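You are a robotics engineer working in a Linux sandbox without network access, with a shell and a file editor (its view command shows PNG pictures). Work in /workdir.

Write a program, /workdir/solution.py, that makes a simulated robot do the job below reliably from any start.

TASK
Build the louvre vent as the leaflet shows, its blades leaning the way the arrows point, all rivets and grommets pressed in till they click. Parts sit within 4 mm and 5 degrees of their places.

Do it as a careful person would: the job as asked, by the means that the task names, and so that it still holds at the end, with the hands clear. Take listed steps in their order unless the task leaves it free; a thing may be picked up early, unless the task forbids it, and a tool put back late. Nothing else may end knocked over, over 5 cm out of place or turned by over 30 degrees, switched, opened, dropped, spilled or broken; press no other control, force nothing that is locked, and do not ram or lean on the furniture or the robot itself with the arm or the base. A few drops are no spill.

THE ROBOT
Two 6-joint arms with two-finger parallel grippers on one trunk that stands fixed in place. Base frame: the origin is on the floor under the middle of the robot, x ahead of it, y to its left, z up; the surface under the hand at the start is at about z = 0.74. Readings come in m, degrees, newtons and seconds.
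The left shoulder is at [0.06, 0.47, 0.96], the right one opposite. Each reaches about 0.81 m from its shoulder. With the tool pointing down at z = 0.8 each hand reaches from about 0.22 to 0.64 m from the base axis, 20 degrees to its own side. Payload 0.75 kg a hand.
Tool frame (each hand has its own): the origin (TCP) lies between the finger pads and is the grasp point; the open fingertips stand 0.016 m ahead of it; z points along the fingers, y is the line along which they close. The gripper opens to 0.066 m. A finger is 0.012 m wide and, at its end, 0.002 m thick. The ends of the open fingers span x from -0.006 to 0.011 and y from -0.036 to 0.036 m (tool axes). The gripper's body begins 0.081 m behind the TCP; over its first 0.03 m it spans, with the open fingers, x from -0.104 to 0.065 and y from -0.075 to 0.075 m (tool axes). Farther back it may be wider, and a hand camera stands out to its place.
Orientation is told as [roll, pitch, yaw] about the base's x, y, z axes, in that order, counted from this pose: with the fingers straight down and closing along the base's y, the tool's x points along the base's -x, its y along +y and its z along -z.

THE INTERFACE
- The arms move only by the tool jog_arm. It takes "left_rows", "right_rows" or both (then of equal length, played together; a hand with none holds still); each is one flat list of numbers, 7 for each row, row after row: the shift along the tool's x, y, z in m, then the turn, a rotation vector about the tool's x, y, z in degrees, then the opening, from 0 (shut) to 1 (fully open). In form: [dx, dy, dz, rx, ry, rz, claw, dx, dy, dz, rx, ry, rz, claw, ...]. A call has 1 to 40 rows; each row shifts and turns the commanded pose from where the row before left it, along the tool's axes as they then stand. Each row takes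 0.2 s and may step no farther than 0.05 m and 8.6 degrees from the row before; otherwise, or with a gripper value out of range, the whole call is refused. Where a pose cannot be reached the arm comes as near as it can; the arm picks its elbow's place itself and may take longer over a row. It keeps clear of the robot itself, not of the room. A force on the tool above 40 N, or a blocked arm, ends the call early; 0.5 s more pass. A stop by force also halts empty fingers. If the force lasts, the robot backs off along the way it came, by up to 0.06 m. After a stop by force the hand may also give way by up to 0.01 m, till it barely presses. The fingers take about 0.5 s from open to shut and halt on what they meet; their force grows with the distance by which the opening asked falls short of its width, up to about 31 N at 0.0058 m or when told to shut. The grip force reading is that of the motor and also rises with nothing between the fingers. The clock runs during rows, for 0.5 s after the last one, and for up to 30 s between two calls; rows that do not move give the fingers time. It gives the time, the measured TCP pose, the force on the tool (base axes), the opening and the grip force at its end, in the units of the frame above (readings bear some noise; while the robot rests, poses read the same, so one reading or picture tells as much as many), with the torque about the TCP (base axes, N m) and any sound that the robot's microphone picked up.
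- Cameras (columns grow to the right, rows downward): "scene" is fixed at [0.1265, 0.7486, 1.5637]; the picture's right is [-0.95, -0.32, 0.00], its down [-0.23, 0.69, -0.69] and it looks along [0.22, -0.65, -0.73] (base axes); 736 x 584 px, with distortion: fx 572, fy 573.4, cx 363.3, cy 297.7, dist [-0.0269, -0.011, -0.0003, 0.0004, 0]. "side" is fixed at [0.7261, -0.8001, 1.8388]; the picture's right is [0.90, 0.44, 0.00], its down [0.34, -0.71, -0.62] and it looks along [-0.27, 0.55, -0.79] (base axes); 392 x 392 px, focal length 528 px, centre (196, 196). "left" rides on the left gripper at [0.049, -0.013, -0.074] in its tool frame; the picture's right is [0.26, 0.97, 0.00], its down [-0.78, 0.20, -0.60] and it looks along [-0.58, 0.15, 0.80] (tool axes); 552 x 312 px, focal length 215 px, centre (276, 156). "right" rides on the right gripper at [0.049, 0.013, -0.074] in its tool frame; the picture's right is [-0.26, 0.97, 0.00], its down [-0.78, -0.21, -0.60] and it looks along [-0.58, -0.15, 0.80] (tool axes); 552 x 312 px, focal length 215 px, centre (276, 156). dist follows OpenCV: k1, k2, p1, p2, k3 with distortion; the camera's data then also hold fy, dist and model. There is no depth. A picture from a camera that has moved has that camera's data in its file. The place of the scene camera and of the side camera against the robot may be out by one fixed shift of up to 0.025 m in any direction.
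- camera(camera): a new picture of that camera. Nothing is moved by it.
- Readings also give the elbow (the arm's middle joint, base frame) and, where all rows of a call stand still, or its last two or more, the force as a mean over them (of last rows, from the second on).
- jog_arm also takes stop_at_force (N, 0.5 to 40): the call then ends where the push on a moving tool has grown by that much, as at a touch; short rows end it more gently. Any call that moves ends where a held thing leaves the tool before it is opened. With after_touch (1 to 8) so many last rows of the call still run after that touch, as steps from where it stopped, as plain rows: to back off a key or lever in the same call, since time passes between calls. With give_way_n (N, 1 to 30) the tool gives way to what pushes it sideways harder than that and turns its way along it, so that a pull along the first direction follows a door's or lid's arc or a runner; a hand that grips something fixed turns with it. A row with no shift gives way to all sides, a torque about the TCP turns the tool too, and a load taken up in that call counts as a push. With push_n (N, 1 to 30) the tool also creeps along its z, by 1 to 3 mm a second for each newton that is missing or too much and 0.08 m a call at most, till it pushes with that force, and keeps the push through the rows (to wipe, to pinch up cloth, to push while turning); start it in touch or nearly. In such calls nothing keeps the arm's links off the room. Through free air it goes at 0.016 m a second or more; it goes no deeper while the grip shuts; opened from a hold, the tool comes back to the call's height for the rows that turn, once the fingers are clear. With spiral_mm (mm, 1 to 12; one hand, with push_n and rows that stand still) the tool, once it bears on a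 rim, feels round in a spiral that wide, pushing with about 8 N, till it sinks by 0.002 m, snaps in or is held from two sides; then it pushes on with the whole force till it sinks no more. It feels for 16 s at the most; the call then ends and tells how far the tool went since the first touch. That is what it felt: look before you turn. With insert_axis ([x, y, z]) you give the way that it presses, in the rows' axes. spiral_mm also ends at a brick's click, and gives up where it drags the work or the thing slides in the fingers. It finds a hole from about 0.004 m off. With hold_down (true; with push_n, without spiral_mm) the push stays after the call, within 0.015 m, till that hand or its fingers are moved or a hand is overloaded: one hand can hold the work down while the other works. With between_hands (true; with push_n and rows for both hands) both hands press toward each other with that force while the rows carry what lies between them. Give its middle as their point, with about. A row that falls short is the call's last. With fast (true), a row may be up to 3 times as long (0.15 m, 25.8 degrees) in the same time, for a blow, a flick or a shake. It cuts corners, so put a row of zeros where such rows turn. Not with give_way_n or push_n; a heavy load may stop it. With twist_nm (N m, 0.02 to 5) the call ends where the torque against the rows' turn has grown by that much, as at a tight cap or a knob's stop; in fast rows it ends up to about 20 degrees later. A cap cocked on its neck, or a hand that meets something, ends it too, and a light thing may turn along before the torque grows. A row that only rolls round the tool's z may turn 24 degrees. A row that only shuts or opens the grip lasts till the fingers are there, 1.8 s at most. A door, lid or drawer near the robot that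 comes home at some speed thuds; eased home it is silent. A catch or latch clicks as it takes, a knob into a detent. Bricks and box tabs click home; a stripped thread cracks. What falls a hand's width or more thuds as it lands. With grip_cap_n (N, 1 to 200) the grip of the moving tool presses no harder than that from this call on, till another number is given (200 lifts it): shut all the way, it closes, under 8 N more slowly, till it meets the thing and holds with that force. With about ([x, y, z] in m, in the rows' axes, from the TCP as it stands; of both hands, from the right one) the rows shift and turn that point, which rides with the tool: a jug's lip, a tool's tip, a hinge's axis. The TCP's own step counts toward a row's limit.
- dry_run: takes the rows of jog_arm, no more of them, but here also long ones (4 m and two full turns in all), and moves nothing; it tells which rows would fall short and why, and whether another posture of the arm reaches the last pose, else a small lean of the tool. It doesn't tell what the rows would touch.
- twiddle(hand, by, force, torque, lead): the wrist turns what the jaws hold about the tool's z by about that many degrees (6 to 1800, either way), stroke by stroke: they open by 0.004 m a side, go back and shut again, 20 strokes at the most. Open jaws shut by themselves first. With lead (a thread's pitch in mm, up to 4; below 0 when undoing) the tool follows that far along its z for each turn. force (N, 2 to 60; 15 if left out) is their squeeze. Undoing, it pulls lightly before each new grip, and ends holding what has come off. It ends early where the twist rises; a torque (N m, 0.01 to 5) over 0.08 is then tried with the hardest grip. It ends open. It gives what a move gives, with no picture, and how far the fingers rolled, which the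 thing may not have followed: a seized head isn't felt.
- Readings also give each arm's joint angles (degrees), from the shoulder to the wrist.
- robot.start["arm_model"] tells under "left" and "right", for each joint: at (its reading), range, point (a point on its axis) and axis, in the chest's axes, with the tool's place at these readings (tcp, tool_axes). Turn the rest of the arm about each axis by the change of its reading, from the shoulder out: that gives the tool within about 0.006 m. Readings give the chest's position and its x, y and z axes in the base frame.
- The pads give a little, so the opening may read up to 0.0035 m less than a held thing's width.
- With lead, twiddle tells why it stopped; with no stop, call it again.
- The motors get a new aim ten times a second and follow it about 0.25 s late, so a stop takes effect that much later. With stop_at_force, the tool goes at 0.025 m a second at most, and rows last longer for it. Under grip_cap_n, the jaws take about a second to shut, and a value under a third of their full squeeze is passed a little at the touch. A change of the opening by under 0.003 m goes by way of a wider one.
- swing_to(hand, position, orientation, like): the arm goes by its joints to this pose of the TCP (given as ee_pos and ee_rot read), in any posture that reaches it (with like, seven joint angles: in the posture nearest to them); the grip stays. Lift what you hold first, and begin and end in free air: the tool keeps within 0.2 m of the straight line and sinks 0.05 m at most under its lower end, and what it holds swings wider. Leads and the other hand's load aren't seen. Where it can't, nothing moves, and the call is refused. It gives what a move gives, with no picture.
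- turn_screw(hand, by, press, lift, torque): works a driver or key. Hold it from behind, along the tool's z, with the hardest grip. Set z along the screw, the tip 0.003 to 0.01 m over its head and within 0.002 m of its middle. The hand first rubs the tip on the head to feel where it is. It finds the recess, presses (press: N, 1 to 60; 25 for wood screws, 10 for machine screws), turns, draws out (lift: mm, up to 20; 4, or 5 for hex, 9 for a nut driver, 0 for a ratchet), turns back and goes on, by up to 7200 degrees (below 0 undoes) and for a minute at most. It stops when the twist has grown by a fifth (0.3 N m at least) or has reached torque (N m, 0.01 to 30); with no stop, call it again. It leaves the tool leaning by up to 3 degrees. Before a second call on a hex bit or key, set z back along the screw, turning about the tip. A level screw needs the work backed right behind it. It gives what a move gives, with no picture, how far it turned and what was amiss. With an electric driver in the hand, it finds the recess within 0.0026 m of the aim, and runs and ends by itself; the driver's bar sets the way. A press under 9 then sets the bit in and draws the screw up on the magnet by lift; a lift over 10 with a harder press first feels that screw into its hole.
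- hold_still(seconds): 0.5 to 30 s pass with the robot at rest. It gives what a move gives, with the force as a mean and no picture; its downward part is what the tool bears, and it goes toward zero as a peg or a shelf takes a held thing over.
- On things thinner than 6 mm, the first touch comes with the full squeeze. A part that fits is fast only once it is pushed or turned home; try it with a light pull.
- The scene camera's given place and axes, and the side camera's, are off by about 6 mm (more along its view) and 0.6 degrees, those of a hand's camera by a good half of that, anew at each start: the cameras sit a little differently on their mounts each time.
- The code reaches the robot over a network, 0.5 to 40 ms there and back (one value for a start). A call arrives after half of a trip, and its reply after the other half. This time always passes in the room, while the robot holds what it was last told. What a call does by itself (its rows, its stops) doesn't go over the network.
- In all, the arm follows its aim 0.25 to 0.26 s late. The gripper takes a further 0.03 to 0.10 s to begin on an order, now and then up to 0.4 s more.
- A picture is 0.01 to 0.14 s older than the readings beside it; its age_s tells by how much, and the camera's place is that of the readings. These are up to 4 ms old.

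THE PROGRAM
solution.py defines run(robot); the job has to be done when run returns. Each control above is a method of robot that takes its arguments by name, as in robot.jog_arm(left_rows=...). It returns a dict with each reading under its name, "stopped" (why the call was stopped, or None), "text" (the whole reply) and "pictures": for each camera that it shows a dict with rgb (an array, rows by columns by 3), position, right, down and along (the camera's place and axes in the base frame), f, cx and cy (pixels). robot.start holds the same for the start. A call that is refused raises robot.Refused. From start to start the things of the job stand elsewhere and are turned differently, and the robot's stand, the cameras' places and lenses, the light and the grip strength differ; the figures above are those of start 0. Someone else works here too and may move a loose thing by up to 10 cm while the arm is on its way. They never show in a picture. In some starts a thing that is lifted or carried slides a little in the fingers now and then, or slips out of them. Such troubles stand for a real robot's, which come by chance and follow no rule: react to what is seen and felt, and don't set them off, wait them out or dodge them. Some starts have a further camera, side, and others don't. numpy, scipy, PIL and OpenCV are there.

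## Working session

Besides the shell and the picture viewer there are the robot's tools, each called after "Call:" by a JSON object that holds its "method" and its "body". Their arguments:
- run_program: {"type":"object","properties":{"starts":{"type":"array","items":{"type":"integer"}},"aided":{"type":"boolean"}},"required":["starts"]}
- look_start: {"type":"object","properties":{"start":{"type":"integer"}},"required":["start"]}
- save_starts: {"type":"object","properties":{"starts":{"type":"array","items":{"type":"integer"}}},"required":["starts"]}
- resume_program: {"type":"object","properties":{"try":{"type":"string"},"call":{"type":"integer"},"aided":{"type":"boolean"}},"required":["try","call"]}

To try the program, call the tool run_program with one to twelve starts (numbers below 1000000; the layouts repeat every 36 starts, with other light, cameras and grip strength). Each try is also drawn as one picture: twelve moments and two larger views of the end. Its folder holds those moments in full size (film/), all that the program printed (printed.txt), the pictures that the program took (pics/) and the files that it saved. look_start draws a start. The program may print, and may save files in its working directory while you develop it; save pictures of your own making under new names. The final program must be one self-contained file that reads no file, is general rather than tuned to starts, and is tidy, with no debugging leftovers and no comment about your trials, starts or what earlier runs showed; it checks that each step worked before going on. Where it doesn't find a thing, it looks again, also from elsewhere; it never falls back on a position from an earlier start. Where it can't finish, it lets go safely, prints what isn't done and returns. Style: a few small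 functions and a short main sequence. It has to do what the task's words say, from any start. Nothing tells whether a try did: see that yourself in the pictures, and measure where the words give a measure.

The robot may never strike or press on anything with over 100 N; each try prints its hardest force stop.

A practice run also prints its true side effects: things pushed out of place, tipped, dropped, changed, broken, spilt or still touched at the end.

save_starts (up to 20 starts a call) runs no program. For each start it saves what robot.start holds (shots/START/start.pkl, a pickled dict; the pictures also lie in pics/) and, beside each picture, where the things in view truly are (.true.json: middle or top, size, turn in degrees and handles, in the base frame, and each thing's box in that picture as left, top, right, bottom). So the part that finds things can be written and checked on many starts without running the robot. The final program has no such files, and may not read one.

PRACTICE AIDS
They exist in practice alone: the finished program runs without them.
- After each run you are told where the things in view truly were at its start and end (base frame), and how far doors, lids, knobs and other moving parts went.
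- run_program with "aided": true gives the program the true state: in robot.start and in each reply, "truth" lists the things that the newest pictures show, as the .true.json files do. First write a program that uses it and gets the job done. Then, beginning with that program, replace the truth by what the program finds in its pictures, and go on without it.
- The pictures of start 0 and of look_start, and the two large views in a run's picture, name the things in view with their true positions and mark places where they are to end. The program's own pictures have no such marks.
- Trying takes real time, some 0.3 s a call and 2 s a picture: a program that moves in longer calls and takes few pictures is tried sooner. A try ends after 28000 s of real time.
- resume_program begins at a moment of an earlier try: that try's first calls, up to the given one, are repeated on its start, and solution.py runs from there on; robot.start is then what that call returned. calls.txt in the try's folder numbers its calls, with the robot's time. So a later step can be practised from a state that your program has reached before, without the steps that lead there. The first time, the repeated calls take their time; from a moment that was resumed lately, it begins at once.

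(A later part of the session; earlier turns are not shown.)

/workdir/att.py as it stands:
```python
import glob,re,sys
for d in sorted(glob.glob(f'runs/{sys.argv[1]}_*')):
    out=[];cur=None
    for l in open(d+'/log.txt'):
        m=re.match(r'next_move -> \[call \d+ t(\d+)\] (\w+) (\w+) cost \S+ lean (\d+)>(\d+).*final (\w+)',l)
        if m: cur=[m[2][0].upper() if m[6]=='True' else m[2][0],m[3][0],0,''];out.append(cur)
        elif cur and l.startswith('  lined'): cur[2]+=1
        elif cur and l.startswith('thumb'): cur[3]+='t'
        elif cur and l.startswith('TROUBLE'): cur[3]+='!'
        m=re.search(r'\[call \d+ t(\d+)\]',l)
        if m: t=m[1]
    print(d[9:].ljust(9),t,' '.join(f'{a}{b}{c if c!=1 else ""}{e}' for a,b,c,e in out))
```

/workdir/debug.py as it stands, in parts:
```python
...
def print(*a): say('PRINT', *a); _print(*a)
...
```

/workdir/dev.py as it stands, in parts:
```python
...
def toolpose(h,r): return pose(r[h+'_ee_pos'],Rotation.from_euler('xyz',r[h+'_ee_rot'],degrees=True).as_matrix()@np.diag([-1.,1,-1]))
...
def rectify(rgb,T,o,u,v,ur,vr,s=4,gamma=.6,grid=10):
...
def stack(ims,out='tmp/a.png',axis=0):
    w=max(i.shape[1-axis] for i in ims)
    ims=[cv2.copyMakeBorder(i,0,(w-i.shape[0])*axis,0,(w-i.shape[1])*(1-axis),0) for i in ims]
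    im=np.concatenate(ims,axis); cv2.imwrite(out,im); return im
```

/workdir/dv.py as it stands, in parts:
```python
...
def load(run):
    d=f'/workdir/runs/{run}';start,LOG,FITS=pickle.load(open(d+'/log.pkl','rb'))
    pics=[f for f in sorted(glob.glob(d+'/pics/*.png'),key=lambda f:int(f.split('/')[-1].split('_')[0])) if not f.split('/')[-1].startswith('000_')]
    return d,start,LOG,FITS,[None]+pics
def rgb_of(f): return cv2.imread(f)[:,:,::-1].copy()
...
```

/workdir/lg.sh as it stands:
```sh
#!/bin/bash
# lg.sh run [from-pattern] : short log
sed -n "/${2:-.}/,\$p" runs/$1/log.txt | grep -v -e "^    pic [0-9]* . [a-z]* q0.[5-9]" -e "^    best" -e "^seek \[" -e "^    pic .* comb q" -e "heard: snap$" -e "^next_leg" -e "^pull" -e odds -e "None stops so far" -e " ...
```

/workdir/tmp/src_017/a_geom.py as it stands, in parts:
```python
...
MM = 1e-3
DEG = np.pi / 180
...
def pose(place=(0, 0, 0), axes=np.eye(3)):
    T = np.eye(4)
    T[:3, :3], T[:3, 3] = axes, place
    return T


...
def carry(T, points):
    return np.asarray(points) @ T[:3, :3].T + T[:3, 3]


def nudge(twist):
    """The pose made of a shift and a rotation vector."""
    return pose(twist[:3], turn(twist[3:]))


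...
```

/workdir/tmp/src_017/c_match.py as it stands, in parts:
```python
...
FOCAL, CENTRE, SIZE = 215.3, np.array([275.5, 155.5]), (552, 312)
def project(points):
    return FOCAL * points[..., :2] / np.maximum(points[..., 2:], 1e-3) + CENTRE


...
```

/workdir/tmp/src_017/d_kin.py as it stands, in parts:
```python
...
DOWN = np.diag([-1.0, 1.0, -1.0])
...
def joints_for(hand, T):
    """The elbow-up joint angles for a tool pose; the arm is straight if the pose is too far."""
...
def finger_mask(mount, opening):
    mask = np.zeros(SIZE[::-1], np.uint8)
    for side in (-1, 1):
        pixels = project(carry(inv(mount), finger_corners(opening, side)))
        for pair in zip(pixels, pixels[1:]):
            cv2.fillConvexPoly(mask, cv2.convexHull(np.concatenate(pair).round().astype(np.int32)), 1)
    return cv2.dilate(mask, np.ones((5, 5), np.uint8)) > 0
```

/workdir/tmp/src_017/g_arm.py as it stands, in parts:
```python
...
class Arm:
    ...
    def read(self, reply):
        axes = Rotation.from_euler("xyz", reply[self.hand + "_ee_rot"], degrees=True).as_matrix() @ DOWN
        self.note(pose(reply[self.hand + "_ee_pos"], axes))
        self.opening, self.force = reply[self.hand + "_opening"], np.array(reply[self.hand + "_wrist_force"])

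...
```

```bash
cd /workdir; cat dv.py sh.py dims.py; python3 att.py 017; cat fake.py; cat jq.py
```

```text
import pickle,glob,json,sys,time,build
exec(build.core)
np.set_printoptions(precision=2,suppress=True,linewidth=200)
_d=open('/workdir/dev.py').read();exec(_d[_d.index('def campose'):])
def load(run):
    d=f'/workdir/runs/{run}';start,LOG,FITS=pickle.load(open(d+'/log.pkl','rb'))
    pics=[f for f in sorted(glob.glob(d+'/pics/*.png'),key=lambda f:int(f.split('/')[-1].split('_')[0])) if not f.split('/')[-1].startswith('000_')]
    return d,start,LOG,FITS,[None]+pics
def rgb_of(f): return cv2.imread(f)[:,:,::-1].copy()
def aims(LOG):
    A={}
    for n,(name,k,r) in enumerate(LOG):
        if isinstance(r,str): continue
        if name=='swing_to': A[k['hand']]=pose(k['position'],Rotation.from_euler('xyz',k['orientation'],degrees=True).as_matrix()@DOWN)
        for h in('left','right'):
            for row in np.reshape(k.get(h+'_rows',[]),(-1,7)): A[h]=A[h]@nudge(np.r_[row[:3],row[3:6]*DEG])
        yield n+1,name,k,r,dict(A)
# sh.py cols scale run:pic[r|p] ... : pictures with fitted outlines (r raw, p prior)
exec(open('dv.py').read())
S={'all':board_shape(),'board':board_shape(),'housing':housing_shape(),**{k.name:k.shape for k in(GROMMET,RIVET,SCREEN,COMB,BLADE,FRAME)}}
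ims=[];R={}
for a in sys.argv[3:]:
    if ':' in a: run,a=a.split(':')
    if run not in R: R[run]=load(run)
    d,start,LOG,FITS,pics=R[run]
    n=int(a.rstrip('rp'));F=[f for f in FITS if f[0]==n and f[2] in S and a[-1]!='r'];rgb=rgb_of(pics[n])
    if a[-1]!='p' and any(f[2]=='board' for f in F): F=[f for f in F if f[2]!='all']
    if a[-1]=='p' and any(f[2]=='all' for f in F): F=[f for f in F if f[2]!='board']
    im=draw(rgb,[(S[f[2]],f[4 if a[-1]=='p' else 5]) for f in F],finger_mask(F[0][7],F[0][6]) if F else None,s=float(sys.argv[2]),gamma=.65)
    cv2.putText(im,f'{run[-3:]} {a} '+' '.join(f'{f[2]}{f[3]:.2f}' for f in F),(3,14),0,.5,(0,255,255));ims.append(im)
sheet(ims,int(sys.argv[1]))
# generic refit of the numbers in shape functions: dims.fit(spec, items)
exec(open('dv.py').read())
import re
SRC=open('src/e_shapes.py').read()
def source(name): return re.search(r'def %s\(.*?(?=\n\n\n)'%name,SRC,re.S).group(0)
def make(name,vals):
    s=re.sub(r'(?<![\w.])(\d+\.?\d*|PLATE|TABLE)(?![\w.])',lambda m:f'({vals[m.group(1)]!r})' if m.group(1) in vals else m.group(1),source(name));g=dict(globals());exec(s,g);return g[name]()
def fit(spec,items,rounds=4,fixed={},aims={}):
    """spec: {function: [literals]}; items: (image file, mask, T, functions, others)"""
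    keys=[(f,l) for f in spec for l in spec[f]];v0=np.array([float(eval(l)) for f,l in keys]);v=v0.copy();Ts=[it[2] for it in items]
    v0=np.array([aims.get(k,x) for k,x in zip(keys,v0)])
    w=np.array([1/fixed.get(k,2.0)**2 for k in keys]);ims=[edge_image(rgb_of(it[0])).astype(np.float16) for it in items]
    for r in range(rounds):
        vals={f:{l:float(v[i]+1e-4*np.sin(i+1)) for i,(g,l) in enumerate(keys) if g==f} for f in spec};S={f:make(f,vals[f]) for f in spec};D={f:np.zeros((len(S[f].edges),3,len(keys))) for f in spec}
        for i,(f,l) in enumerate(keys): D[f][:,:,i]=(make(f,{**vals[f],l:vals[f][l]+1e-7}).edges-S[f].edges).mean(1)/1e-7
        H=np.diag(w);g=w*(v0-v);back=[];Q=[]
        for n,(it,im) in enumerate(zip(items,ims)):
            whole=Shape();whole.edges=np.concatenate([S[f].edges for f in it[3]]);whole.boxes=np.concatenate([S[f].boxes for f in it[3]])
            p=Probes(im.astype(np.float32),it[1],whole,Ts[n],4)
            if p.count<15: back.append(None);continue
            o,t=p.nearest_edges();mid=carry(Ts[n],whole.edges[p.index].mean(1))
            for sh,pl in it[4]: t=t*~sh.hides(pl,mid)
            Q.append(t.sum()/p.weight.sum());t=t/(1+(o/.7)**2)*.3
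            A=p.jacobian;B=np.einsum('ni,nik->nk',A[:,:3],np.concatenate([D[f] for f in it[3]])[p.index])
            N=np.linalg.inv((A.T*t)@A+np.linalg.inv(doubt_of(3,1)));C=(A.T*t)@B;a=(A.T*t)@o
            H=H+(B.T*t)@B-C.T@N@C;g=g+(B.T*t)@o-C.T@N@a;back.append((N,C,a))
        dv=np.linalg.solve(H,g)*(r>0);v=v+dv
        for n,b in enumerate(back):
            if b: Ts[n]=Ts[n]@nudge(b[0]@(b[2]-b[1]@dv))
        print('round',r,'quality',round(np.mean(Q),4),len(Q),flush=True)
    sd=np.sqrt(np.diag(np.linalg.inv(H)))
    for f in spec: print(f,' '.join(f'{l}>{v[i]:.1f}'+(f'(±{sd[i]:.1f})' if sd[i]>.25 else '') for i,(g,l) in enumerate(keys) if g==f))
    return Ts
SHAPES={'housing':housing_shape(),**{k.name:k.shape for k in(GROMMET,RIVET,SCREEN,COMB,BLADE,FRAME)}}
def collect(runs,name,functions,keep=lambda run,n,names:True,q=.55,step=1):
    items=[]
    for run in runs:
        d,start,LOG,FITS,pics=load(run)
        for n in sorted({f[0] for f in FITS}):
            F={f[2]:f for f in FITS if f[0]==n and f[3]>SEEN}
            if name in F and F[name][3]>q and keep(run,n,F):
                f=F[name];items.append((pics[n],finger_mask(f[7],f[6]),f[5],functions,[(SHAPES[k],g[5]) for k,g in F.items() if k in SHAPES and k!=name and k+'_shape' not in functions]))
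    return items[::step]
start106  577 Rl0 Rl Rl0 Rl Rl0 Rl2!!!!!!!!
start18   215 Rl0 Rl0! Rl0! Rl0! Rl0! Rl0!
start20   2115 Rl0 Rl Rl0 Rl Rl0 Rl Rl0 Rl Gr gl Gr Gl0! gl0! gl Gl Gl Sr Cr Cl Br2 Brt Br Br13 Br7 Br4t Fl Rr Rl Rl2 Rl0! Rr
start21   1701 Rl0 Rl0! Rl0! Rl0! Rl0! rl4 Rl Rl0 Rl Rl0 Rl Rl0 Rl Gr2 gl Gr Gl0! Gl Gl Sr Cr Cl Br Br Br Br Br Br Fl Rr5 Rl Rl5 Rl0! Rr
start27   944 Rl0 Rl Rl0 Rl Rl0 Rl Rl0 Rl Gr2 gl Gr Gl0! Gl0! Gl3! Gl3! Gl3!
start28   1710 Rl0 Rl Rl0 Rl Rl0 Rl Rl0 Rlt!! Rl2 Rl0 Rl Gr gl Gr2 Gl0! Gl Gl Sr Cr Cl Br Br Br Br Br Br Fl! Fl Rr Rl Rl Rl0! Rr
start37   2690 Rl0 Rl Rl0 Rl Rl0 Rl rl0 rl Rl2 gl Gr gl Gr Gl0!!!!
start4    1667 Rl0 Rl Rl0 Rl Rl0 Rl Rl0 Rl gl Gr gl Gr Gl0! gl Gl Gl sr Sl Cr Cl Br9 Brt Br Br Br Br Fl2 Rl Rl Rl Rl0! Rl
start41   1110 Rl0 Rl Rl0 Rl Rl0 Rl Rl0 Rlt!! rl Rl Gr gl Gr Gl0! gl Gl2t! gl0! gl0! gl0!
start48   1600 Rl0 Rl Rl0 Rl Rl0 Rl Rl0 Rl gl Gr2 gl Gr Gl0! Gl Gl sr2 Sl Cr Cl Br Br Br Br Br2 Br Fl Rlt Rl2 Rl2 Rl0! Rl2
start53   1684 Rl0 Rl Rl0 Rl Rl0 Rl Rl0 Rl gl Gr gl Gr Gl0! gl Gl2t Glt sr Sl Cr Cl Br Brt Br Br Brt Br Fl Rl4t Rl Rl Rl0! Rr
start7    1931 Rl0 Rl Rl0 Rl Rl0 Rl Rl0 Rl2 Gr gl Gr Gl0! gl4 Gl0! gr0!!!
# offline stand-in: ideal arms, perfect sight. Checks code paths, clearances, reach and time.
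src=open('offl.py').read();exec(src[:src.index('OUT=[]')])
class Fake:
    Refused=RuntimeError
    def __init__(s,start):
        s.start=start;s.t=0;s.n=0;s.cmd={};s.open={'left':.066,'right':.066};s.low=[];s.cell=None
        s.T={h:pose(start[h+'_ee_pos'],Rotation.from_euler('xyz',start[h+'_ee_rot'],degrees=True).as_matrix()@DOWN) for h in s.open}
    def reply(s,text=''):
        r={'stopped':None,'text':text}
        for h,T in s.T.items(): r.update({h+'_ee_pos':T[:3,3],h+'_ee_rot':Rotation.from_matrix(T[:3,:3]@DOWN).as_euler('xyz',degrees=True),h+'_opening':s.open[h],h+'_wrist_force':[0,0,0]})
        return r
    def go(s,h):
        q=joints_for(h,s.cmd[h]);q=q+sag(h,q+sag(h,q));p=joints_for(h,s.T[h]);s.T[h]=chain(h,np.clip(p,q-FRICTION,q+FRICTION))[0]
    def swing_to(s,hand,position,orientation,like):
        s.cmd[hand]=pose(position,Rotation.from_euler('xyz',orientation,degrees=True).as_matrix()@DOWN);s.go(hand);s.t+=1.5;return s.reply()
    def jog_arm(s,**k):
        h='left' if 'left_rows' in k else 'right';s.n+=1;s.t+=.5;o='left' if h=='right' else 'right'
        for row in np.reshape(k[h+'_rows'],(-1,7)):
            s.cmd[h]=s.cmd[h]@nudge(np.r_[row[:3],row[3:6]*DEG]);s.go(h);s.open[h]=row[6]*FULL_OPENING;s.t+=.2
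            s.low.append((HAND_SHAPE.distance(carry(inv(s.T[o])@s.T[h],hand_points(.06))),s.n))
        return s.reply()
class View:
    def __init__(s,arm): s.arm=arm;s.cell=arm.cell;s.located=True;PIC[0]+=1
    def locate(s): return True
    def sees(s,t,*a): return True
    def best_of(s,*a): return 0,None
    def odds(s,t,T): return 10*(inv(t.pose())@T)[0,0]
PIC=[0]
def calibrate(arm): arm.swing(joints_for(arm.hand, hand_pose((0.36, arm.side * 0.17, 1.04), 0, 15)))
def find_housing(cell,a): pass
def seek(cell,*parts):
    for p in parts:
        if p.lost(): p.place.value=free(cell,p,holes(cell))[0].place
def grips(arm,g): return True
def slide_board(cell,goal,w): cell.board.place.value=inv(cell.table.pose())@goal()
def lag(*a): return 0
_press=press
def press(move,T,forces): _press(move,T,forces[:1]);move.arm.cell.snaps+=1
_watch=watch
def watch(arm,point):
    _watch(arm,point);e=arm.eye();d=point-e[:3,3];W.append(f'{arm.hand[0]}{np.linalg.norm(d)*100:.0f}/{np.arccos(-unit(d)[2])/DEG:.0f}/{heading(d):.0f}')
if __name__=='__main__':
  for s in map(int,sys.argv[1:]):
    cell=setup(s);f=Fake(cell.robot.start);cell.robot=f;Cell_=Cell;Cell=lambda r:cell;W=[];PIC[0]=0;t0=time.time()
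    try: run(f)
    except Trouble as e: print('TROUBLE',e)
    Cell=Cell_;print(s,f'sim {f.t:.0f} calls {f.n} pics {PIC[0]} nearest hands {min(f.low)[0]*1e3:.0f}@{min(f.low)[1]} cpu {time.time()-t0:.0f}',' '.join(W),flush=True)
# jq.py run a b : per call, joint change, and (last strong aim + sag) - reading, in degrees
exec(open('dv.py').read())
np.set_printoptions(precision=2,suppress=True,linewidth=200,sign=' ',floatmode='fixed')
run,a,b=sys.argv[1],int(sys.argv[2]),int(sys.argv[3]);d,start,LOG,FITS,pics=load(run);A={};Q={}
for n,(name,k,r) in enumerate(LOG,1):
    if isinstance(r,str) or name=='camera': continue
    if name=='swing_to': A[k['hand']]=pose(k['position'],Rotation.from_euler('xyz',k['orientation'],degrees=True).as_matrix()@DOWN)
    for h in('left','right'):
        P=[]
        for row in np.reshape(k.get(h+'_rows',[]),(-1,7)): A[h]=A[h]@nudge(np.r_[row[:3],row[3:6]*DEG]);P.append(A[h])
        q=joints_for(h,pose(r[h+'_ee_pos'],Rotation.from_euler('xyz',r[h+'_ee_rot'],degrees=True).as_matrix()@DOWN))
        if P and a<=n<=b:
            lead=lambda T:(joints_for(h,T)+sag(h,q)-q)/DEG
            print(n,h[0],len(P),'dq',(q-Q[h])/DEG,'lead',lead(P[-2]),'rest',lead(P[-1])[1:3],'F',np.round(r[h+'_wrist_force']).astype(int))
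        Q[h]=q
```

```bash
cd /workdir; sed -n '/def campose/,$p' dev.py; cat ed.py; grep -n "board" runs/017_start41/log.txt | head -30; cat runs/017_start41/printed.txt | tail -30
```

```text
def campose(c):
    U,_,V=np.linalg.svd(np.array([c['right'],c['down'],c['along']]).T); return pose(c['position'],U@V)
def toolpose(h,r): return pose(r[h+'_ee_pos'],Rotation.from_euler('xyz',r[h+'_ee_rot'],degrees=True).as_matrix()@np.diag([-1.,1,-1]))
def roughmask(h):
    m=np.zeros((312,552),np.uint8)
    for poly in([(205,118),(216,140),(185,312),(0,312),(0,200)],[(335,82),(552,92),(552,312),(450,312),(335,112)]):
        poly=np.array(poly)
        if h=='left': poly[:,0]=552-poly[:,0]
        cv2.fillPoly(m,[poly],1)
    return m>0
def draw(rgb,items,blocked=None,s=2,gamma=.75,others=()):
    im=cv2.resize((255*(rgb[:,:,::-1]/255.)**gamma).astype(np.uint8),None,fx=s,fy=s,interpolation=cv2.INTER_CUBIC)
    for k,(S,T) in enumerate(items):
        E=in_sight(S,T,list(others)+[it for j,it in enumerate(items) if it[0] is not S])
        E=E[carry(T,E)[...,2].min(1)>.015]
        for e in project(carry(T,E)):
            m=e.mean(0).astype(int)
            if blocked is not None and (not(0<=m[0]<552 and 0<=m[1]<312) or blocked[m[1],m[0]]): continue
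            a,b=(e+.5)*s-.5; a,b=a*.8+b*.2,a*.2+b*.8
            cv2.line(im,tuple((a*16).astype(int).tolist()),tuple((b*16).astype(int).tolist()),[(0,255,0),(255,0,255),(255,255,0),(0,0,255)][k%4],1,cv2.LINE_AA,4)
    return im
def sheet(ims,cols,out='tmp/a.png'):
    ims=list(ims)
    while len(ims)%cols: ims.append(np.zeros_like(ims[0]))
    cv2.imwrite(out,np.vstack([np.hstack(ims[r:r+cols]) for r in range(0,len(ims),cols)]))
def rectify(rgb,T,o,u,v,ur,vr,s=4,gamma=.6,grid=10):
    "T body->camera; plane through o (mm) spanned by u,v"
    uu,vv=np.meshgrid(np.arange(ur[0],ur[1],1/s),np.arange(vr[1],vr[0],-1/s))
    P=(np.array(o)+uu[...,None]*np.array(u)+vv[...,None]*np.array(v))*MM
    im=cv2.remap((255*(rgb[:,:,::-1]/255.)**gamma).astype(np.uint8),project(carry(T,P)).astype(np.float32),None,cv2.INTER_CUBIC)
    for a in range(int(np.ceil(ur[0]/grid))*grid,int(ur[1]),grid):
        for b in range(int(np.ceil(vr[0]/grid))*grid,int(vr[1]),grid):
            cv2.circle(im,(int((a-ur[0])*s),int((vr[1]-b)*s)),1,(0,255,0),-1)
        if a%(2*grid)==0: cv2.putText(im,str(a),(int((a-ur[0])*s)-10,12),0,.4,(255,255,255),1)
    for b in range(int(np.ceil(vr[0]/grid))*grid,int(vr[1]),grid):
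        if b%(2*grid)==0: cv2.putText(im,str(b),(0,int((vr[1]-b)*s)+4),0,.4,(255,255,255),1)
    return im
def stack(ims,out='tmp/a.png',axis=0):
    w=max(i.shape[1-axis] for i in ims)
    ims=[cv2.copyMakeBorder(i,0,(w-i.shape[0])*axis,0,(w-i.shape[1])*(1-axis),0) for i in ims]
    im=np.concatenate(ims,axis); cv2.imwrite(out,im); return im
import re
class F:
    def __init__(s,n): import glob; s.p=glob.glob(f'/workdir/src/{n}_*.py')[0] if len(n)==1 else n; s.s=open(s.p).read()
    def __enter__(s): return s
    def __exit__(s,t,*a):
        if t is None: open(s.p,'w').write(s.s)
    def rep(s,a,b):
        assert s.s.count(a)==1,(s.s.count(a),a); s.s=s.s.replace(a,b)
    def span(s,name,indent=''):
        m=re.search(r'^%s(def|class) %s\b.*?(?=\n\n%s|\n?\Z)'%(indent,name,r'\n' if not indent else r'(?:\n|    def )'),s.s,re.S|re.M); assert m,name; return m.span()
    def fn(s,name,new,indent=''):
        a,b=s.span(name,indent)
        if not new: s.s=s.s[:a].rstrip('\n')+s.s[b:]
        else: s.s=s.s[:a]+new.strip('\n')+s.s[b:]
    def me(s,name,new): s.fn(name,new,'    ')
129:    pic 21 l board q0.66 [-0.   0.   0.1 -0.  -0.  -0. ]
133:    pic 22 l board q0.67 [ 0.  0. -0.  0. -0.  0.]
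140:    pic 23 l board q0.62/0.63 [ 0.  0. -0.  0. -0.  0.]
152:    pic 26 l board q0.71 [ 0. -0.  0. -0.  0. -0.]
156:    pic 27 l board q0.69 [ 0.   0.1  0.  -0.   0.   0. ]
163:    pic 28 l board q0.71 [ 0.  0.  0. -0.  0.  0.]
175:    pic 31 l board q0.67 [ 0.   0.1 -0.  -0.   0.  -0. ]
179:    pic 32 l board q0.64 [-0.1  0.  -0.2 -0.   0.1 -0. ]
186:    pic 33 l board q0.69 [ 0.   0.1  0.  -0.  -0.   0. ]
198:    pic 36 l board q0.58/0.59 [-0.  0.  0.  0.  0.  0.]
202:    pic 37 l board WIDE q0.51/0.62 [ 4.4 -2.4  7.3  1.   0.2  0. ]
209:    pic 38 l board q0.63 [ 0.3  0.2 -0.3  0.1 -0.1  0.1]
216:    pic 40 l board q0.63 [ 0.1  0.1 -0.2 -0.   0.   0. ]
327:    pic 61 l board q0.63 [ 0.   0.1 -0.   0.   0.   0. ]
331:    pic 62 l board q0.64 [ 0.   0.1  0.  -0.   0.   0. ]
336:    pic 63 l board q0.65 [ 0.  0. -0.  0. -0.  0.]
347:    pic 66 l board q0.64 [-0.1 -0.3  0.  -0.   0.1 -0. ]
351:    pic 67 l board q0.61/0.67 [ 0.  -0.3  0.1 -0.   0.  -0. ]
358:    pic 68 l board q0.62/0.66 [-0. -0.  0. -0.  0. -0.]
364:    pic 69 l board q0.69 [ 0.1  0.1  0.  -0.   0.   0. ]
366:    pic 70 l board q0.67 [ 0.  -0.1  0.1  0.  -0.  -0. ]
367:take_hold -> [call 229 t440] True board opening 13.6 err [ 0.3  0.2  0.6 -0.1 -0.   0. ] q [55.7 55.2 57.1 -6.9 66.9 54. ]
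370:    pic 71 l board q0.74 [ 0.   0.1  0.1 -0.  -0.   0. ]
373:    pic 72 r board q0.72 [-0.   0.1 -0.  -0.   0.   0. ]
375:    pic 73 r board q0.69 [-0.   0.1  0.  -0.   0.   0. ]
376:take_hold -> [call 251 t476] True board opening 13.8 err [-0.   0.1 -0.3  0.   0.  -0.2] q [52.8 38.7 88.3  4.3 54.3 50.9]
379:    pic 74 r board q0.67 [-0.1 -0.   0.   0.   0.   0. ]
380:slide_board -> [call 264 t491] [-6.4 -0.9 -0.4 -0.2  0.1 -0.8] board [469.4 -27.1 753.1] 1.4
411:    pic 82 l board q0.72 [-0.  -0.1 -0.  -0.   0.  -0. ]
415:    pic 83 l board q0.71 [ 0.1  0.  -0.1 -0.   0.  -0. ]
the rivet does not sit in its place; that was attempt 1
the rivet was not found; that was attempt 2
test drop; that was attempt 1
the grommet does not click; that was attempt 2
the grommet is not where it was; that was attempt 3
the grommet is not where it was; that was attempt 4
the grommet is not where it was; that was attempt 5
Not done, because the grommet is not where it was: fit grommets, fit screen, fit combs, fit blades, fit frame, fit rivets
calls 557 pics 147 sim 1116.6 cpu 123
```

```bash
cd /workdir; export OMP_NUM_THREADS=1 OPENBLAS_NUM_THREADS=1; cat > t32.py <<'E'
exec(open('dv.py').read())
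ims=[]
for run in ('017_start41','017_start28','017_start4','017_start20'):
    d,start,LOG,FITS,pics=load(run)
    # pictures whose joint fit is good and which show the whole plate
    c=[]
    for f in FITS:
        if f[2]=='all' and f[3]>.62:
            P=project(carry(f[5],np.array([[-225,381,14],[-130,381,14],[-225,166,14],[-130,166,14]])*MM))
            m=finger_mask(f[7],f[6])
            if (P>5).all() and (P<np.array(SIZE)-5).all() and not m[P[:,1].astype(int),P[:,0].astype(int)].any(): c.append((np.linalg.norm(carry(f[5],np.array([-180,340,14])*MM)),f))
    c.sort(key=lambda x:x[0]);print(run,[(round(a,2),f[0]) for a,f in c[:6]])
    for a,f in c[:1]:
        ims.append(rectify(rgb_of(pics[f[0]]),f[5],(0,0,14),(1,0,0),(0,1,0),(-250,-110),(150,410),s=3))
stack(ims,axis=1)
E
python3 t32.py
```

```text
017_start41 [(np.float64(0.25), 101), (np.float64(0.34), 56), (np.float64(0.34), 44), (np.float64(0.49), 124), (np.float64(0.49), 103)]
017_start28 [(np.float64(0.34), 44), (np.float64(0.34), 56), (np.float64(0.48), 99), (np.float64(0.49), 101), (np.float64(0.64), 103), (np.float64(0.7), 278)]
017_start4 [(np.float64(0.48), 403), (np.float64(0.55), 52), (np.float64(0.56), 51), (np.float64(0.71), 332), (np.float64(0.72), 331)]
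017_start20 [(np.float64(0.16), 87), (np.float64(0.37), 62), (np.float64(0.48), 65), (np.float64(0.49), 66)]
```

View /workdir/tmp/a.png

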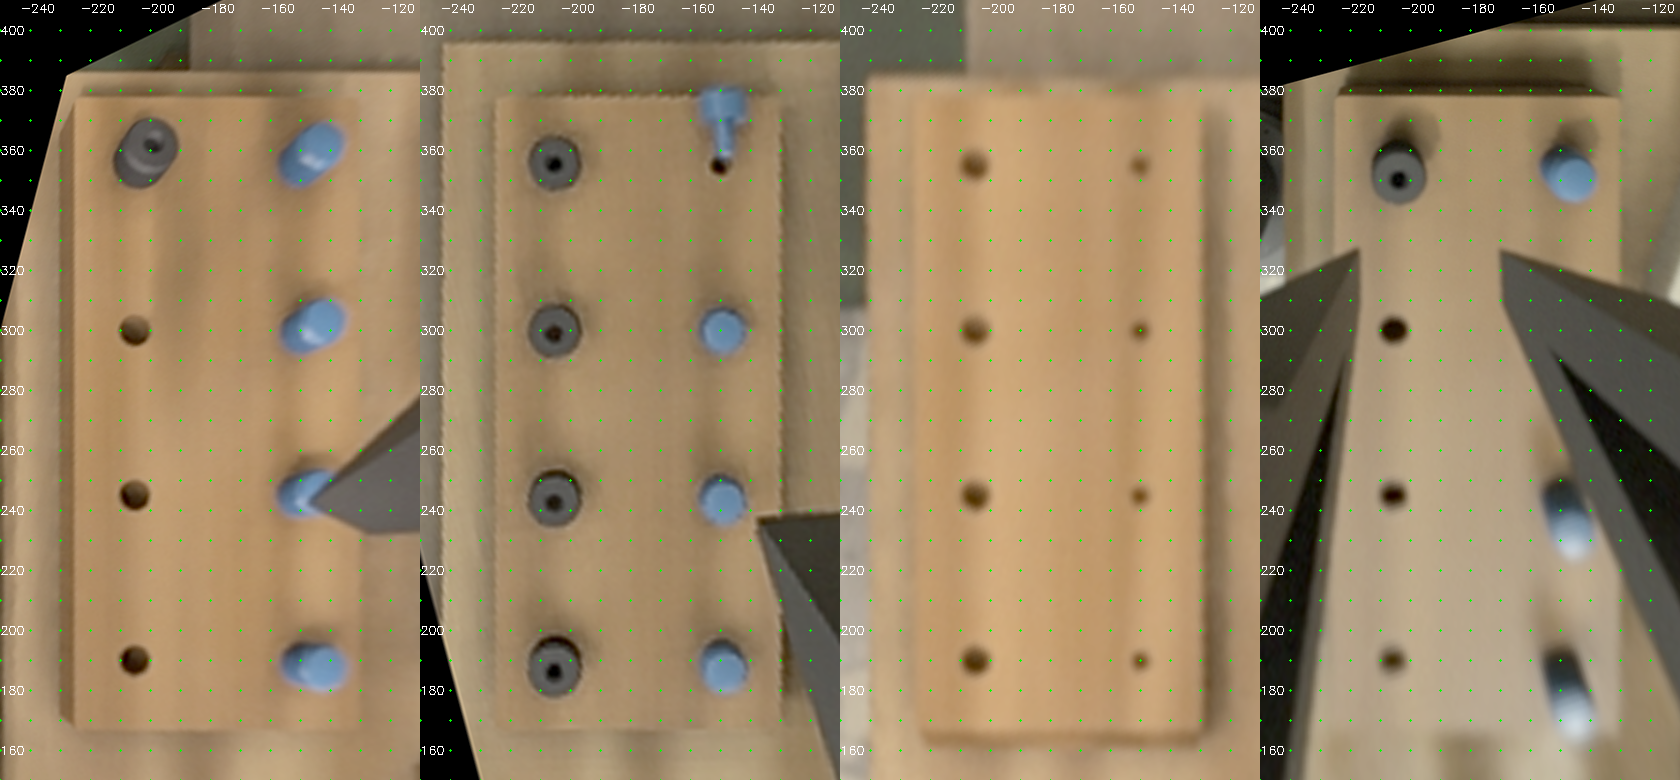

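```bash
cd /workdir; grep -v "^    best" runs/017_start18/log.txt | sed -n '/^seek \[/,$p' | cut -c1-200 | head -110
```

```text
seek [call 14 t34] frame
    pic 7 l all q0.71 [-3.7 -2.1  1.6 -0.4  0.6  0. ]
    pic 7 l frame q0.76 [-0. -0.  0. -0.  0. -0.]
seek -> [call 17 t46] [[10.0, 285.0, 1.0, 1.0, -1]]
    pic 8 l all q0.73 [-1.   1.1  0.7 -0.2  0.1  0.2]
    pic 8 l frame q0.74 [ 0.4 -0.1 -0.6  0.3  0.4  0.1]
    odds pic 8 206.5 q0.74 [ 10.3 284.7   0.7] 1.0 -26
    odds pic 8 166.4 q0.74 [ 10.3 284.7   0.7] 1.0 -26
orient -> [call 19 t53] frame -1
seek [call 19 t53] rivet
    pic 9 l all q0.69 [-1.6 -3.3  2.5 -0.6  0.2 -0.2]
  strays pic 9 [[-120, 386, 8], [-170, 402, 8], [-244, 120, 8]] TRUE [[-127, 381, 9, 0], [-244, 121, 9, 0], [-177, 395, 9, 0]]
identify [call 21 t60] [-120.  386.    8.]
    pic 10 l all q0.68 [-0.4 -0.6 -1.2  0.1  0.3  0.1]
  strays pic 10 [[-170, 400, 8], [-116, 384, 8]] TRUE [[-127, 381, 9, 0], [-244, 122, 9, 0], [-177, 396, 9, 0]]
    odds pic 10 18.4 q0.67 [-122.3  381.6   12. ] 1.0 55
    odds pic 10 8.9 q0.49 [-117.2  383.6    9.9] -1.0 -104
    odds pic 10 9.7 q0.46 [-120.3  383.2    7.3] 0.0 7
    odds pic 10 8.9 q0.52 [-120.4  383.5    6.8] 0.4 5
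    odds pic 10 9.2 q0.46 [-121.5  383.2   10.5] -0.4 2
    odds pic 10 9.1 q0.48 [-119.8  382.3    7.3] 0.0 21
    odds pic 10 9.5 q0.54 [-120.2  382.3    6.8] 0.4 22
    odds pic 10 8.6 q0.46 [-121.1  381.9   10.5] -0.4 22
    odds pic 10 9.3 q0.50 [-119.6  381.5    7.3] 0.0 37
    odds pic 10 11.2 q0.54 [-119.7  381.5    6.8] 0.4 37
    odds pic 10 11.2 q0.48 [-120.8  380.9   10.5] -0.4 38
    odds pic 10 7.6 q0.45 [-118.   380.1    7.4] 0.0 60
    odds pic 10 10.6 q0.51 [-118.2  380.8    6.8] 0.4 56
    odds pic 10 9.5 q0.46 [-119.4  380.2   10.4] -0.4 52
    odds pic 10 10.0 q0.41 [-116.8  379.6   10.5] -0.4 83
    odds pic 10 6.6 q0.38 [-113.7  376.9    7.3] -0.0 104
    odds pic 10 6.6 q0.38 [-116.5  379.6   10.5] -0.4 94
    odds pic 10 6.4 q0.40 [-113.6  382.4    7.3] -0.0 120
    odds pic 10 6.5 q0.37 [-113.8  380.3    6.8] 0.4 124
    odds pic 10 7.8 q0.44 [-111.5  381.1    7.3] 0.0 140
    odds pic 10 10.3 q0.46 [-112.2  381.3    6.7] 0.4 140
    odds pic 10 7.6 q0.47 [-110.9  380.3   10.6] -0.4 140
    odds pic 10 7.1 q0.42 [-111.3  382.6    7.3] 0.0 159
    odds pic 10 8.2 q0.45 [-112.   382.5    6.6] 0.4 152
    odds pic 10 9.4 q0.49 [-114.   383.7    6.7] 0.4 -172
    odds pic 10 10.5 q0.51 [-112.5  383.4   10.5] -0.4 179
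    odds pic 10 6.2 q0.41 [-112.3  385.4    7.3] -0.0 -161
    odds pic 10 10.6 q0.52 [-114.1  384.8    6.7] 0.4 -159
    odds pic 10 11.6 q0.52 [-111.8  385.2   10.5] -0.4 -164
    odds pic 10 6.1 q0.40 [-112.4  387.5    7.3] -0.0 -137
    odds pic 10 10.3 q0.47 [-112.7  387.    10.5] -0.4 -141
    odds pic 10 9.6 q0.46 [-113.7  388.3    7.3] 0.0 -115
    odds pic 10 9.4 q0.47 [-114.5  387.4    6.6] 0.4 -115
    odds pic 10 9.4 q0.47 [-113.4  388.4   10.5] -0.4 -124
    odds pic 10 6.8 q0.44 [-114.6  389.     7.3] 0.0 -101
    odds pic 10 9.5 q0.46 [-115.6  387.5    6.7] 0.4 -101
    odds pic 10 7.9 q0.45 [-117.4  387.8    6.7] 0.4 -84
    odds pic 10 7.0 q0.42 [-118.7  391.1    7.3] 0.0 -63
    odds pic 10 6.1 q0.42 [-119.1  386.9   10.5] -0.4 -57
    odds pic 10 9.6 q0.46 [-120.   386.4   10.5] -0.4 -41
    odds pic 10 8.7 q0.43 [-119.8  385.2    7.3] -0.0 -14
    odds pic 10 7.8 q0.42 [-120.   385.1    6.8] 0.4 -15
    odds pic 10 18.3 q0.63 [-127.6  379.5   21.7] 1.0 155
    odds pic 10 11.1 q0.54 [-129.5  378.8   25.8] 1.0 178
    pic 11 l all q0.65 [ 0.7  0.6  0.1 -0.  -0.   0.1]
    odds pic 11 19.4 q0.68 [-122.6  381.6   11.8] 1.0 55
    odds pic 11 19.7 q0.66 [-127.4  384.5   21.2] 1.0 107
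    odds pic 11 9.1 q0.47 [-122.   377.    10.6] -0.4 32
    odds pic 11 6.2 q0.41 [-114.1  380.6    6.8] 0.4 -155
    pic 11 l rivet q0.69 [ 0.1  0.2 -0.3 -0.  -0.  -0. ]
identify -> [call 25 t71] True
identify [call 25 t71] [-169.9  402.3    8. ]
    pic 12 l all q0.64 [-1.  -1.1 -2.1  0.2  0.4 -0. ]
  strays pic 12 [[-166, 400, 8]] TRUE [[-127, 381, 9, 0], [-244, 122, 9, 0], [-177, 396, 9, 0]]
    odds pic 12 10.0 q0.51 [-166.   399.8   -0. ] 1.0 -98
    odds pic 12 8.5 q0.46 [-157.   403.7   -2. ] -1.0 127
    odds pic 12 7.3 q0.47 [-162.2  402.6   -4.6] -0.0 3
    odds pic 12 7.1 q0.42 [-162.8  402.4   -1.5] -0.4 2
    odds pic 12 7.9 q0.44 [-162.1  401.4   -4.6] -0.0 22
    odds pic 12 7.3 q0.44 [-163.   401.8   -1.5] -0.4 13
    odds pic 12 7.3 q0.44 [-161.6  400.6   -4.6] -0.0 37
    odds pic 12 7.0 q0.41 [-161.6  399.4   -1.5] -0.4 41
    odds pic 12 6.8 q0.46 [-160.2  399.4   -4.6] -0.0 59
    odds pic 12 7.9 q0.44 [-160.7  398.8   -1.5] -0.4 63
    odds pic 12 9.3 q0.45 [-159.3  398.8   -1.5] -0.4 82
    odds pic 12 6.9 q0.41 [-158.2  398.9   -1.5] -0.4 99
    odds pic 12 6.1 q0.40 [-156.3  399.1   -5.2] 0.4 122
    odds pic 12 6.1 q0.45 [-154.3  401.1   -5.2] 0.4 159
    odds pic 12 7.1 q0.46 [-153.1  403.    -4.7] 0.0 178
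    odds pic 12 6.0 q0.39 [-156.7  406.3   -5.3] 0.4 -113
    odds pic 12 6.4 q0.40 [-158.3  409.3   -1.5] -0.4 -96
    odds pic 12 6.7 q0.37 [-161.9  409.5   -4.7] 0.0 -63
    odds pic 12 7.0 q0.37 [-161.7  405.3   -1.4] -0.4 -41
    odds pic 12 7.3 q0.43 [-162.2  403.8   -1.5] -0.4 -20
    odds pic 12 20.5 q0.66 [-172.5  396.3   12. ] 1.0 38
    odds pic 12 8.9 q0.45 [-170.2  399.2    7.3] 0.0 -3
    odds pic 12 8.8 q0.43 [-170.4  399.1    6.8] 0.4 -1
    odds pic 12 7.0 q0.42 [-170.4  399.3   10.4] -0.4 -6
    odds pic 12 11.0 q0.48 [-169.3  397.8    7.3] 0.0 19
    odds pic 12 11.6 q0.47 [-170.3  397.6    6.8] 0.4 18
    odds pic 12 9.7 q0.44 [-168.9  397.1    7.3] -0.0 33
    odds pic 12 10.5 q0.49 [-169.4  396.     6.8] 0.4 40
    odds pic 12 6.8 q0.43 [-169.6  395.6   10.5] -0.4 44
    odds pic 12 7.8 q0.44 [-167.4  395.3    7.3] -0.0 60
    odds pic 12 12.1 q0.48 [-167.9  395.7    6.8] 0.4 59
    odds pic 12 6.7 q0.43 [-168.3  395.2   10.4] -0.4 59
    odds pic 12 7.0 q0.45 [-165.6  395.2    7.3] -0.0 82
    odds pic 12 9.7 q0.45 [-166.9  394.5   10.5] -0.4 80
    odds pic 12 7.2 q0.43 [-164.7  395.9    7.3] -0.0 93
    odds pic 12 6.4 q0.41 [-165.   395.5    6.8] 0.4 96
    odds pic 12 8.7 q0.43 [-165.3  395.1   10.4] -0.4 96
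    odds pic 12 6.9 q0.43 [-163.3  395.3    6.7] 0.4 126
    odds pic 12 6.1 q0.41 [-161.2  396.1    7.3] 0.0 138
    odds pic 12 10.3 q0.44 [-162.4  396.4    6.7] 0.4 138
    odds pic 12 7.4 q0.45 [-160.8  398.2    7.3] 0.0 162
```

```bash
cd /workdir; ./lg.sh 017_start106 | tail -60; ls runs/017_start106 runs/017_start106/film
```

```text
take_hold [166 t350] True board opening 13.9 err [0.9 -0.6 0.2 0.1 0.1 0]
slide_board [176 t362] [-3.7 -0.9 0 0 0 -0.3] board [466.7 -131.7 754] -0.4
 strays pic 50 [[244, 306, 8]] TRUE [[-148, 354, 11, 0], [-144, 189, 11, 0], [-146, 300, 11, 0]]
identify [179 t373] [244 306 8]
 strays pic 51 [[244, 294, 8]] TRUE [[-148, 354, 11, 0], [-144, 189, 11, 0], [-146, 300, 11, 0]]
identify [181 t382] False
 strays pic 52 [] TRUE [[-148, 354, 11, 0], [-145, 189, 11, 0], [-147, 300, 11, 0]]
 strays pic 53 [[248, 304, 8]] TRUE [[-148, 353, 11, 0], [-145, 188, 11, 0], [-147, 299, 11, 0]]
 strays pic 54 [[244, 338, 8]] TRUE [[-148, 354, 11, 0], [-145, 189, 11, 0], [-147, 300, 11, 0]]
identify [187 t398] [244 338 8]
 strays pic 55 [[244, 298, 8]] TRUE [[-148, 354, 11, 0], [-145, 189, 11, 0], [-147, 300, 11, 0]]
identify [189 t403] False
 strays pic 56 [[204, -2, 8], [244, 292, 8]] TRUE [[-148, 354, 11, 0], [-145, 189, 11, 0], [-147, 300, 11, 0]]
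identify [193 t420] [204 -2 8]
 !194 t427.3 stopped in row 32 (right hand): the arm was blocked; the commanded pose is now the measured one stops so far: 1 | stopped in row 32 (right hand): the arm was
TROUBLE [194 t427] identify the right arm was stopped
PRINT the right arm was stopped; that was attempt 1
recover [194 t427] 
 !196 t429.2 None right hand out of reach, approached as far as the arm can: row 1 (row 1: joint 2, 3 at its end (1 is at the shoulder); short by 0.011 m and 1.0 degrees)
TROUBLE [196 t429] recover the right arm was stopped
PRINT the right arm was stopped; that was attempt 2
recover [196 t429] 
 strays pic 58 [[244, 308, 8]] TRUE [[-150, 352, 11, 0], [-147, 187, 11, 0], [-149, 298, 11, 0]]
identify [205 t454] [244 308 8]
 strays pic 59 [[244, 290, 8]] TRUE [[-150, 352, 11, 0], [-147, 187, 11, 0], [-149, 298, 11, 0]]
identify [207 t462] False
 strays pic 60 [[244, 310, 8]] TRUE [[-150, 352, 11, 0], [-147, 187, 11, 0], [-148, 298, 11, 0]]
 strays pic 61 [] TRUE [[-150, 352, 11, 0], [-147, 187, 11, 0], [-148, 298, 11, 0]]
 strays pic 62 [[244, 338, 8], [244, 474, 8]] TRUE [[-150, 353, 11, 0], [-147, 188, 11, 0], [-149, 299, 11, 0]]
identify [213 t479] [244 338 8]
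 strays pic 63 [[244, 466, 8]] TRUE [[-150, 353, 11, 0], [-147, 188, 11, 0], [-149, 299, 11, 0]]
identify [215 t484] False
identify [215 t484] [244 474 8]
 !216 t489.7 stopped in row 22 (left hand): the arm was blocked; the commanded pose is now the measured one stops so far: 2 | stopped in row 22 (left hand): the arm was b
TROUBLE [216 t490] identify the left arm was stopped
PRINT the left arm was stopped; that was attempt 3
recover [216 t490] 
 !219 t494.1 None left hand out of reach, approached as far as the arm can: row 1 (row 1: joint 2, 3 at its end (1 is at the shoulder); short by 0.025 m and 4.0 degrees) 
TROUBLE [219 t494] recover the left arm was stopped
PRINT the left arm was stopped; that was attempt 4
recover [219 t494] 
 !220 t495.2 None left hand out of reach, approached as far as the arm can: row 1 (row 1: joint 2, 3 at its end (1 is at the shoulder); short by 0.02 m and 4.0 degrees) |
TROUBLE [220 t495] recover the left arm was stopped
PRINT the left arm was stopped; that was attempt 5
PRINT Not done, because the left arm was stopped: bring kit near, fit grommets, fit screen, fit combs, fit blades, fit frame, fit rivets
 !223 t507.8 stopped in row 40 (left hand): the arm was blocked; the commanded pose is now the measured one stops so far: 3 | stopped in row 40 (left hand): the arm was b
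TROUBLE [223 t508] take_hold the left arm was stopped
PRINT the left arm was stopped; that was attempt 1
recover [223 t508] 
 !224 t508.8 None left hand out of reach, approached as far as the arm can: row 1 (row 1: joint 3, 5 at its end (1 is at the shoulder); short by 0.01 m and 1.0 degrees) |
TROUBLE [224 t509] recover the left arm was stopped
PRINT the left arm was stopped; that was attempt 2
recover [224 t509] 
 !225 t509.9 None left hand out of reach, approached as far as the arm can: row 1 (row 1: joint 5 at its end (1 is at the shoulder); short by 0.004 m and 0.0 degrees) | s
TROUBLE [225 t510] recover the left arm was stopped
PRINT the left arm was stopped; that was attempt 3
recover [225 t510] 
take_hold [239 t541] True board opening 13.8 err [0 -0.3 1.4 0 0.2 0]
take_hold [258 t566] True board opening 13.8 err [-0.4 -0.6 0.6 0 0.1 0]
slide_board [266 t577] [-4 11.8 0 0 0 0.5] board [523.3 -144.7 754.2] -1.2
runs/017_start106:
calls.txt
film
film.png
log.pkl
log.txt
pics
printed.txt
solution.py

runs/017_start106/film:
00_0s.png
01_40s.png
02_67s.png
03_92s.png
04_115s.png
05_155s.png
06_200s.png
07_251s.png
08_313s.png
09_391s.png
10_490s.png
11_582s.png
```

```bash
cd /workdir; export OMP_NUM_THREADS=1 OPENBLAS_NUM_THREADS=1; cat > t33.py <<'E'
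exec(open('dv.py').read())
run=sys.argv[1];d,start,LOG,FITS,pics=load(run)
want=list(map(int,sys.argv[2:]))
A={}
for n,(name,k,r) in enumerate(LOG,1):
    if isinstance(r,str): continue
    if name=='swing_to': A[k['hand']]=pose(k['position'],Rotation.from_euler('xyz',k['orientation'],degrees=True).as_matrix()@DOWN)
    for h in('left','right'):
        P=[]
        for row in np.reshape(k.get(h+'_rows',[]),(-1,7)): A[h]=A[h]@nudge(np.r_[row[:3],row[3:6]*DEG]);P.append(A[h])
        if P and n in want:
            print('call',n,h,len(P),r['stopped'],r['text'][:400].split('\n')[0])
            for i in list(range(0,len(P),4))+[len(P)-1]: print('   ',i+1,P[i][:3,3]*1e3,joints_for(h,P[i])/DEG)
            T=toolpose(h,r);print('  end',T[:3,3]*1e3,joints_for(h,T)/DEG,'F',r[h+'_wrist_force'],'elbow',r[h+'_elbow'],r[h+'_joint angles'])
        if P and r['stopped']: A[h]=toolpose(h,r)
E
python3 t33.py 017_start106 194 195 196 216 219 223; cat runs/017_start106/printed.txt | tail -20
```

```text
call 194 right 32 stopped in row 32 (right hand): the arm was blocked; the commanded pose is now the measured one t: 427.3
    1 [ 238.19  -45.57 1039.15] [61.08 22.19 64.48 14.34 96.17 60.11]
    5 [ 319.    -36.89 1022.16] [53.18 29.81 55.51 15.18 93.91 40.72]
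    9 [ 440.02  -58.51 1003.72] [41.53 39.53 42.64 16.28 90.84 11.94]
    13 [ 554.4  -116.98  981.7 ] [ 29.89  49.28  29.78  17.39  87.78 -16.84]
    17 [ 621.16 -174.91  965.55] [ 22.12  55.79  21.21  18.12  85.75 -36.02]
    21 [ 645.53 -163.76  955.94] [ 22.26  58.33  19.6   18.31  78.49 -38.24]
    25 [ 657.83 -160.19  927.87] [ 22.26  53.54  35.81  19.83  62.58 -43.53]
    29 [ 657.31 -161.69  827.98] [ 22.26  59.33  43.05  21.92  52.24 -47.75]
    32 [ 660.86 -160.32  846.16] [ 22.26  57.97  42.66  21.82  52.46 -47.55]
  end [ 653.5 -164.6  884.3] [ 22.82  63.31  22.43  15.54  73.14 -39.21] F [-9.6, -4.3, -4.5] elbow [0.3424, -0.3504, 0.983] [22.8, 74.1, 0.0, 0.6, 14.9, 83.8, -36.3]
call 195 right 3 None t: 428.4
    1 [ 653.5 -164.6  884.3] [ 22.82  63.31  22.43  15.54  73.14 -39.21]
    3 [ 653.5 -164.6  884.3] [ 22.82  63.31  22.43  15.54  73.14 -39.21]
  end [ 653.3 -164.9  884.8] [ 22.87  63.35  22.18  15.3   73.42 -39.06] F [-8.7, -3.3, -4.9] elbow [0.3424, -0.3504, 0.983] [22.9, 74.0, 0.0, 0.6, 14.7, 84.0, -36.2]
call 196 right 6 None t: 429.2
    1 [ 651.45 -165.16  895.36] [ 22.87  64.29  18.2   15.2   76.79 -38.02]
    5 [ 637.4  -170.64  905.17] [ 22.87  62.75  18.6   15.08  81.55 -36.82]
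    6 [ 636.65 -170.8   890.15] [ 22.87  64.1   18.6   15.13  81.33 -37.02]
  end [ 653.1 -164.8  885. ] [ 22.88  63.22  22.4   15.3   73.33 -39.06] F [-8.6, -3.5, -4.5] elbow [0.3424, -0.3504, 0.983] [22.9, 74.0, 0.0, 0.6, 14.7, 84.0, -36.2]
call 216 left 22 stopped in row 22 (left hand): the arm was blocked; the commanded pose is now the measured one t: 489.7
    1 [678.13 208.17 870.29] [ 28.09  54.98  43.87 -21.7   54.23  53.44]
    5 [685.06 229.   946.1 ] [ 26.17  55.37  28.15 -18.42  69.87  46.95]
    9 [691.38 303.14 948.43] [ 20.16  45.21  47.84 -20.95  58.53  51.48]
    13 [683.12 344.29 923.07] [ 16.86  41.25  60.   -22.92  50.85  54.91]
    17 [682.66 345.62 842.95] [ 16.93  47.46  63.89 -27.03  43.26  60.94]
    21 [682.91 346.61 805.43] [ 16.93  51.08  64.61 -29.74  39.66  64.55]
    22 [687.41 345.35 822.11] [ 16.93  49.77  64.21 -29.64  39.88  64.35]
  end [698.1 277.1 925.5] [ 22.08  60.62  20.83 -18.38  75.6   46.18] F [-2.7, 1.1, -0.1] elbow [0.3419, 0.3566, 1.0061] [22.1, 70.0, 0.0, 1.9, -17.8, 84.7, 43.1]
call 219 left 40 None t: 494.1
    1 [664.32 291.04 900.91] [ 22.08  63.12  18.2  -17.86  87.83  40.74]
    5 [670.92 290.78 947.61] [ 21.72  56.2   23.69 -17.47  83.34  41.68]
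    9 [660.8  299.96 963.62] [ 20.81  50.63  31.01 -15.97  81.91  39.08]
    13 [629.97 321.13 992.6 ] [ 18.87  38.88  46.51 -12.79  78.89  33.58]
    17 [ 587.47  343.31 1013.37] [16.93 27.18 62.01 -9.61 75.87 28.08]
    21 [ 535.08  364.98 1024.45] [14.99 15.52 77.52 -6.44 72.84 22.58]
    25 [ 474.99  384.77 1024.74] [13.05  3.9  93.03 -3.26 69.82 17.08]
    29 [ 409.67  401.61 1013.58] [ 11.11  -7.71 108.53  -0.08  66.8   11.57]
    33 [358.88 411.82 997.54] [  9.65 -16.41 120.17   2.3   64.53   7.45]
    37 [337.46 415.15 986.26] [  9.12 -19.48 125.     3.25  63.7    5.78]
    40 [337.56 415.03 986.01] [  9.14 -19.39 124.95   3.25  63.74   5.81]
  end [668.8 288.6 905.5] [ 22.09  62.93  17.9  -17.74  86.62  41.53] F [4.6, -0.8, 0.4] elbow [0.3416, 0.3572, 1.0113] [22.1, 69.4, 0.0, 4.8, -17.7, 92.9, 39.5]
call 223 left 40 stopped in row 40 (left hand): the arm was blocked; the commanded pose is now the measured one t: 507.8
    1 [623.82 307.56 908.24] [ 22.09  62.05  18.26 -18.23 100.68  35.22]
    5 [630.74 307.06 949.9 ] [ 21.73  55.18  23.75 -17.55  96.03  36.32]
    9 [623.16 314.92 965.57] [ 20.82  49.68  31.07 -16.05  93.69  34.1 ]
    13 [597.86 333.16 993.77] [ 18.87  38.08  46.56 -12.86  88.73  29.42]
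    17 [ 561.16  352.35 1013.82] [16.93 26.52 62.06 -9.67 83.77 24.73]
    21 [ 514.84  371.14 1024.35] [14.99 15.01 77.57 -6.48 78.81 20.05]
    25 [ 461.07  388.37 1024.37] [13.05  3.53 93.07 -3.28 73.85 15.36]
    29 [ 402.29  403.15 1013.25] [ 11.1   -7.93 108.58  -0.1   68.89  10.68]
    33 [356.47 412.25 997.47] [  9.65 -16.52 120.21   2.29  65.17   7.17]
    37 [337.32 415.17 986.27] [  9.12 -19.51 125.02   3.25  63.71   5.79]
    40 [337.38 415.1  986.11] [  9.13 -19.45 124.99   3.25  63.73   5.8 ]
  end [ 572.1  367.1 1017. ] [ 12.15  49.92  19.06  -2.35 118.37  12.05] F [5.2, -1.4, 3.7] elbow [0.3416, 0.4077, 1.0702] [12.2, 58.0, 0.0, 2.8, -2.6, 126.5, 11.6]
the right arm was stopped; that was attempt 1
the right arm was stopped; that was attempt 2
the left arm was stopped; that was attempt 3
the left arm was stopped; that was attempt 4
the left arm was stopped; that was attempt 5
Not done, because the left arm was stopped: bring kit near, fit grommets, fit screen, fit combs, fit blades, fit frame, fit rivets
the left arm was stopped; that was attempt 1
the left arm was stopped; that was attempt 2
the left arm was stopped; that was attempt 3
calls 267 pics 70 sim 581.7 cpu 32
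```

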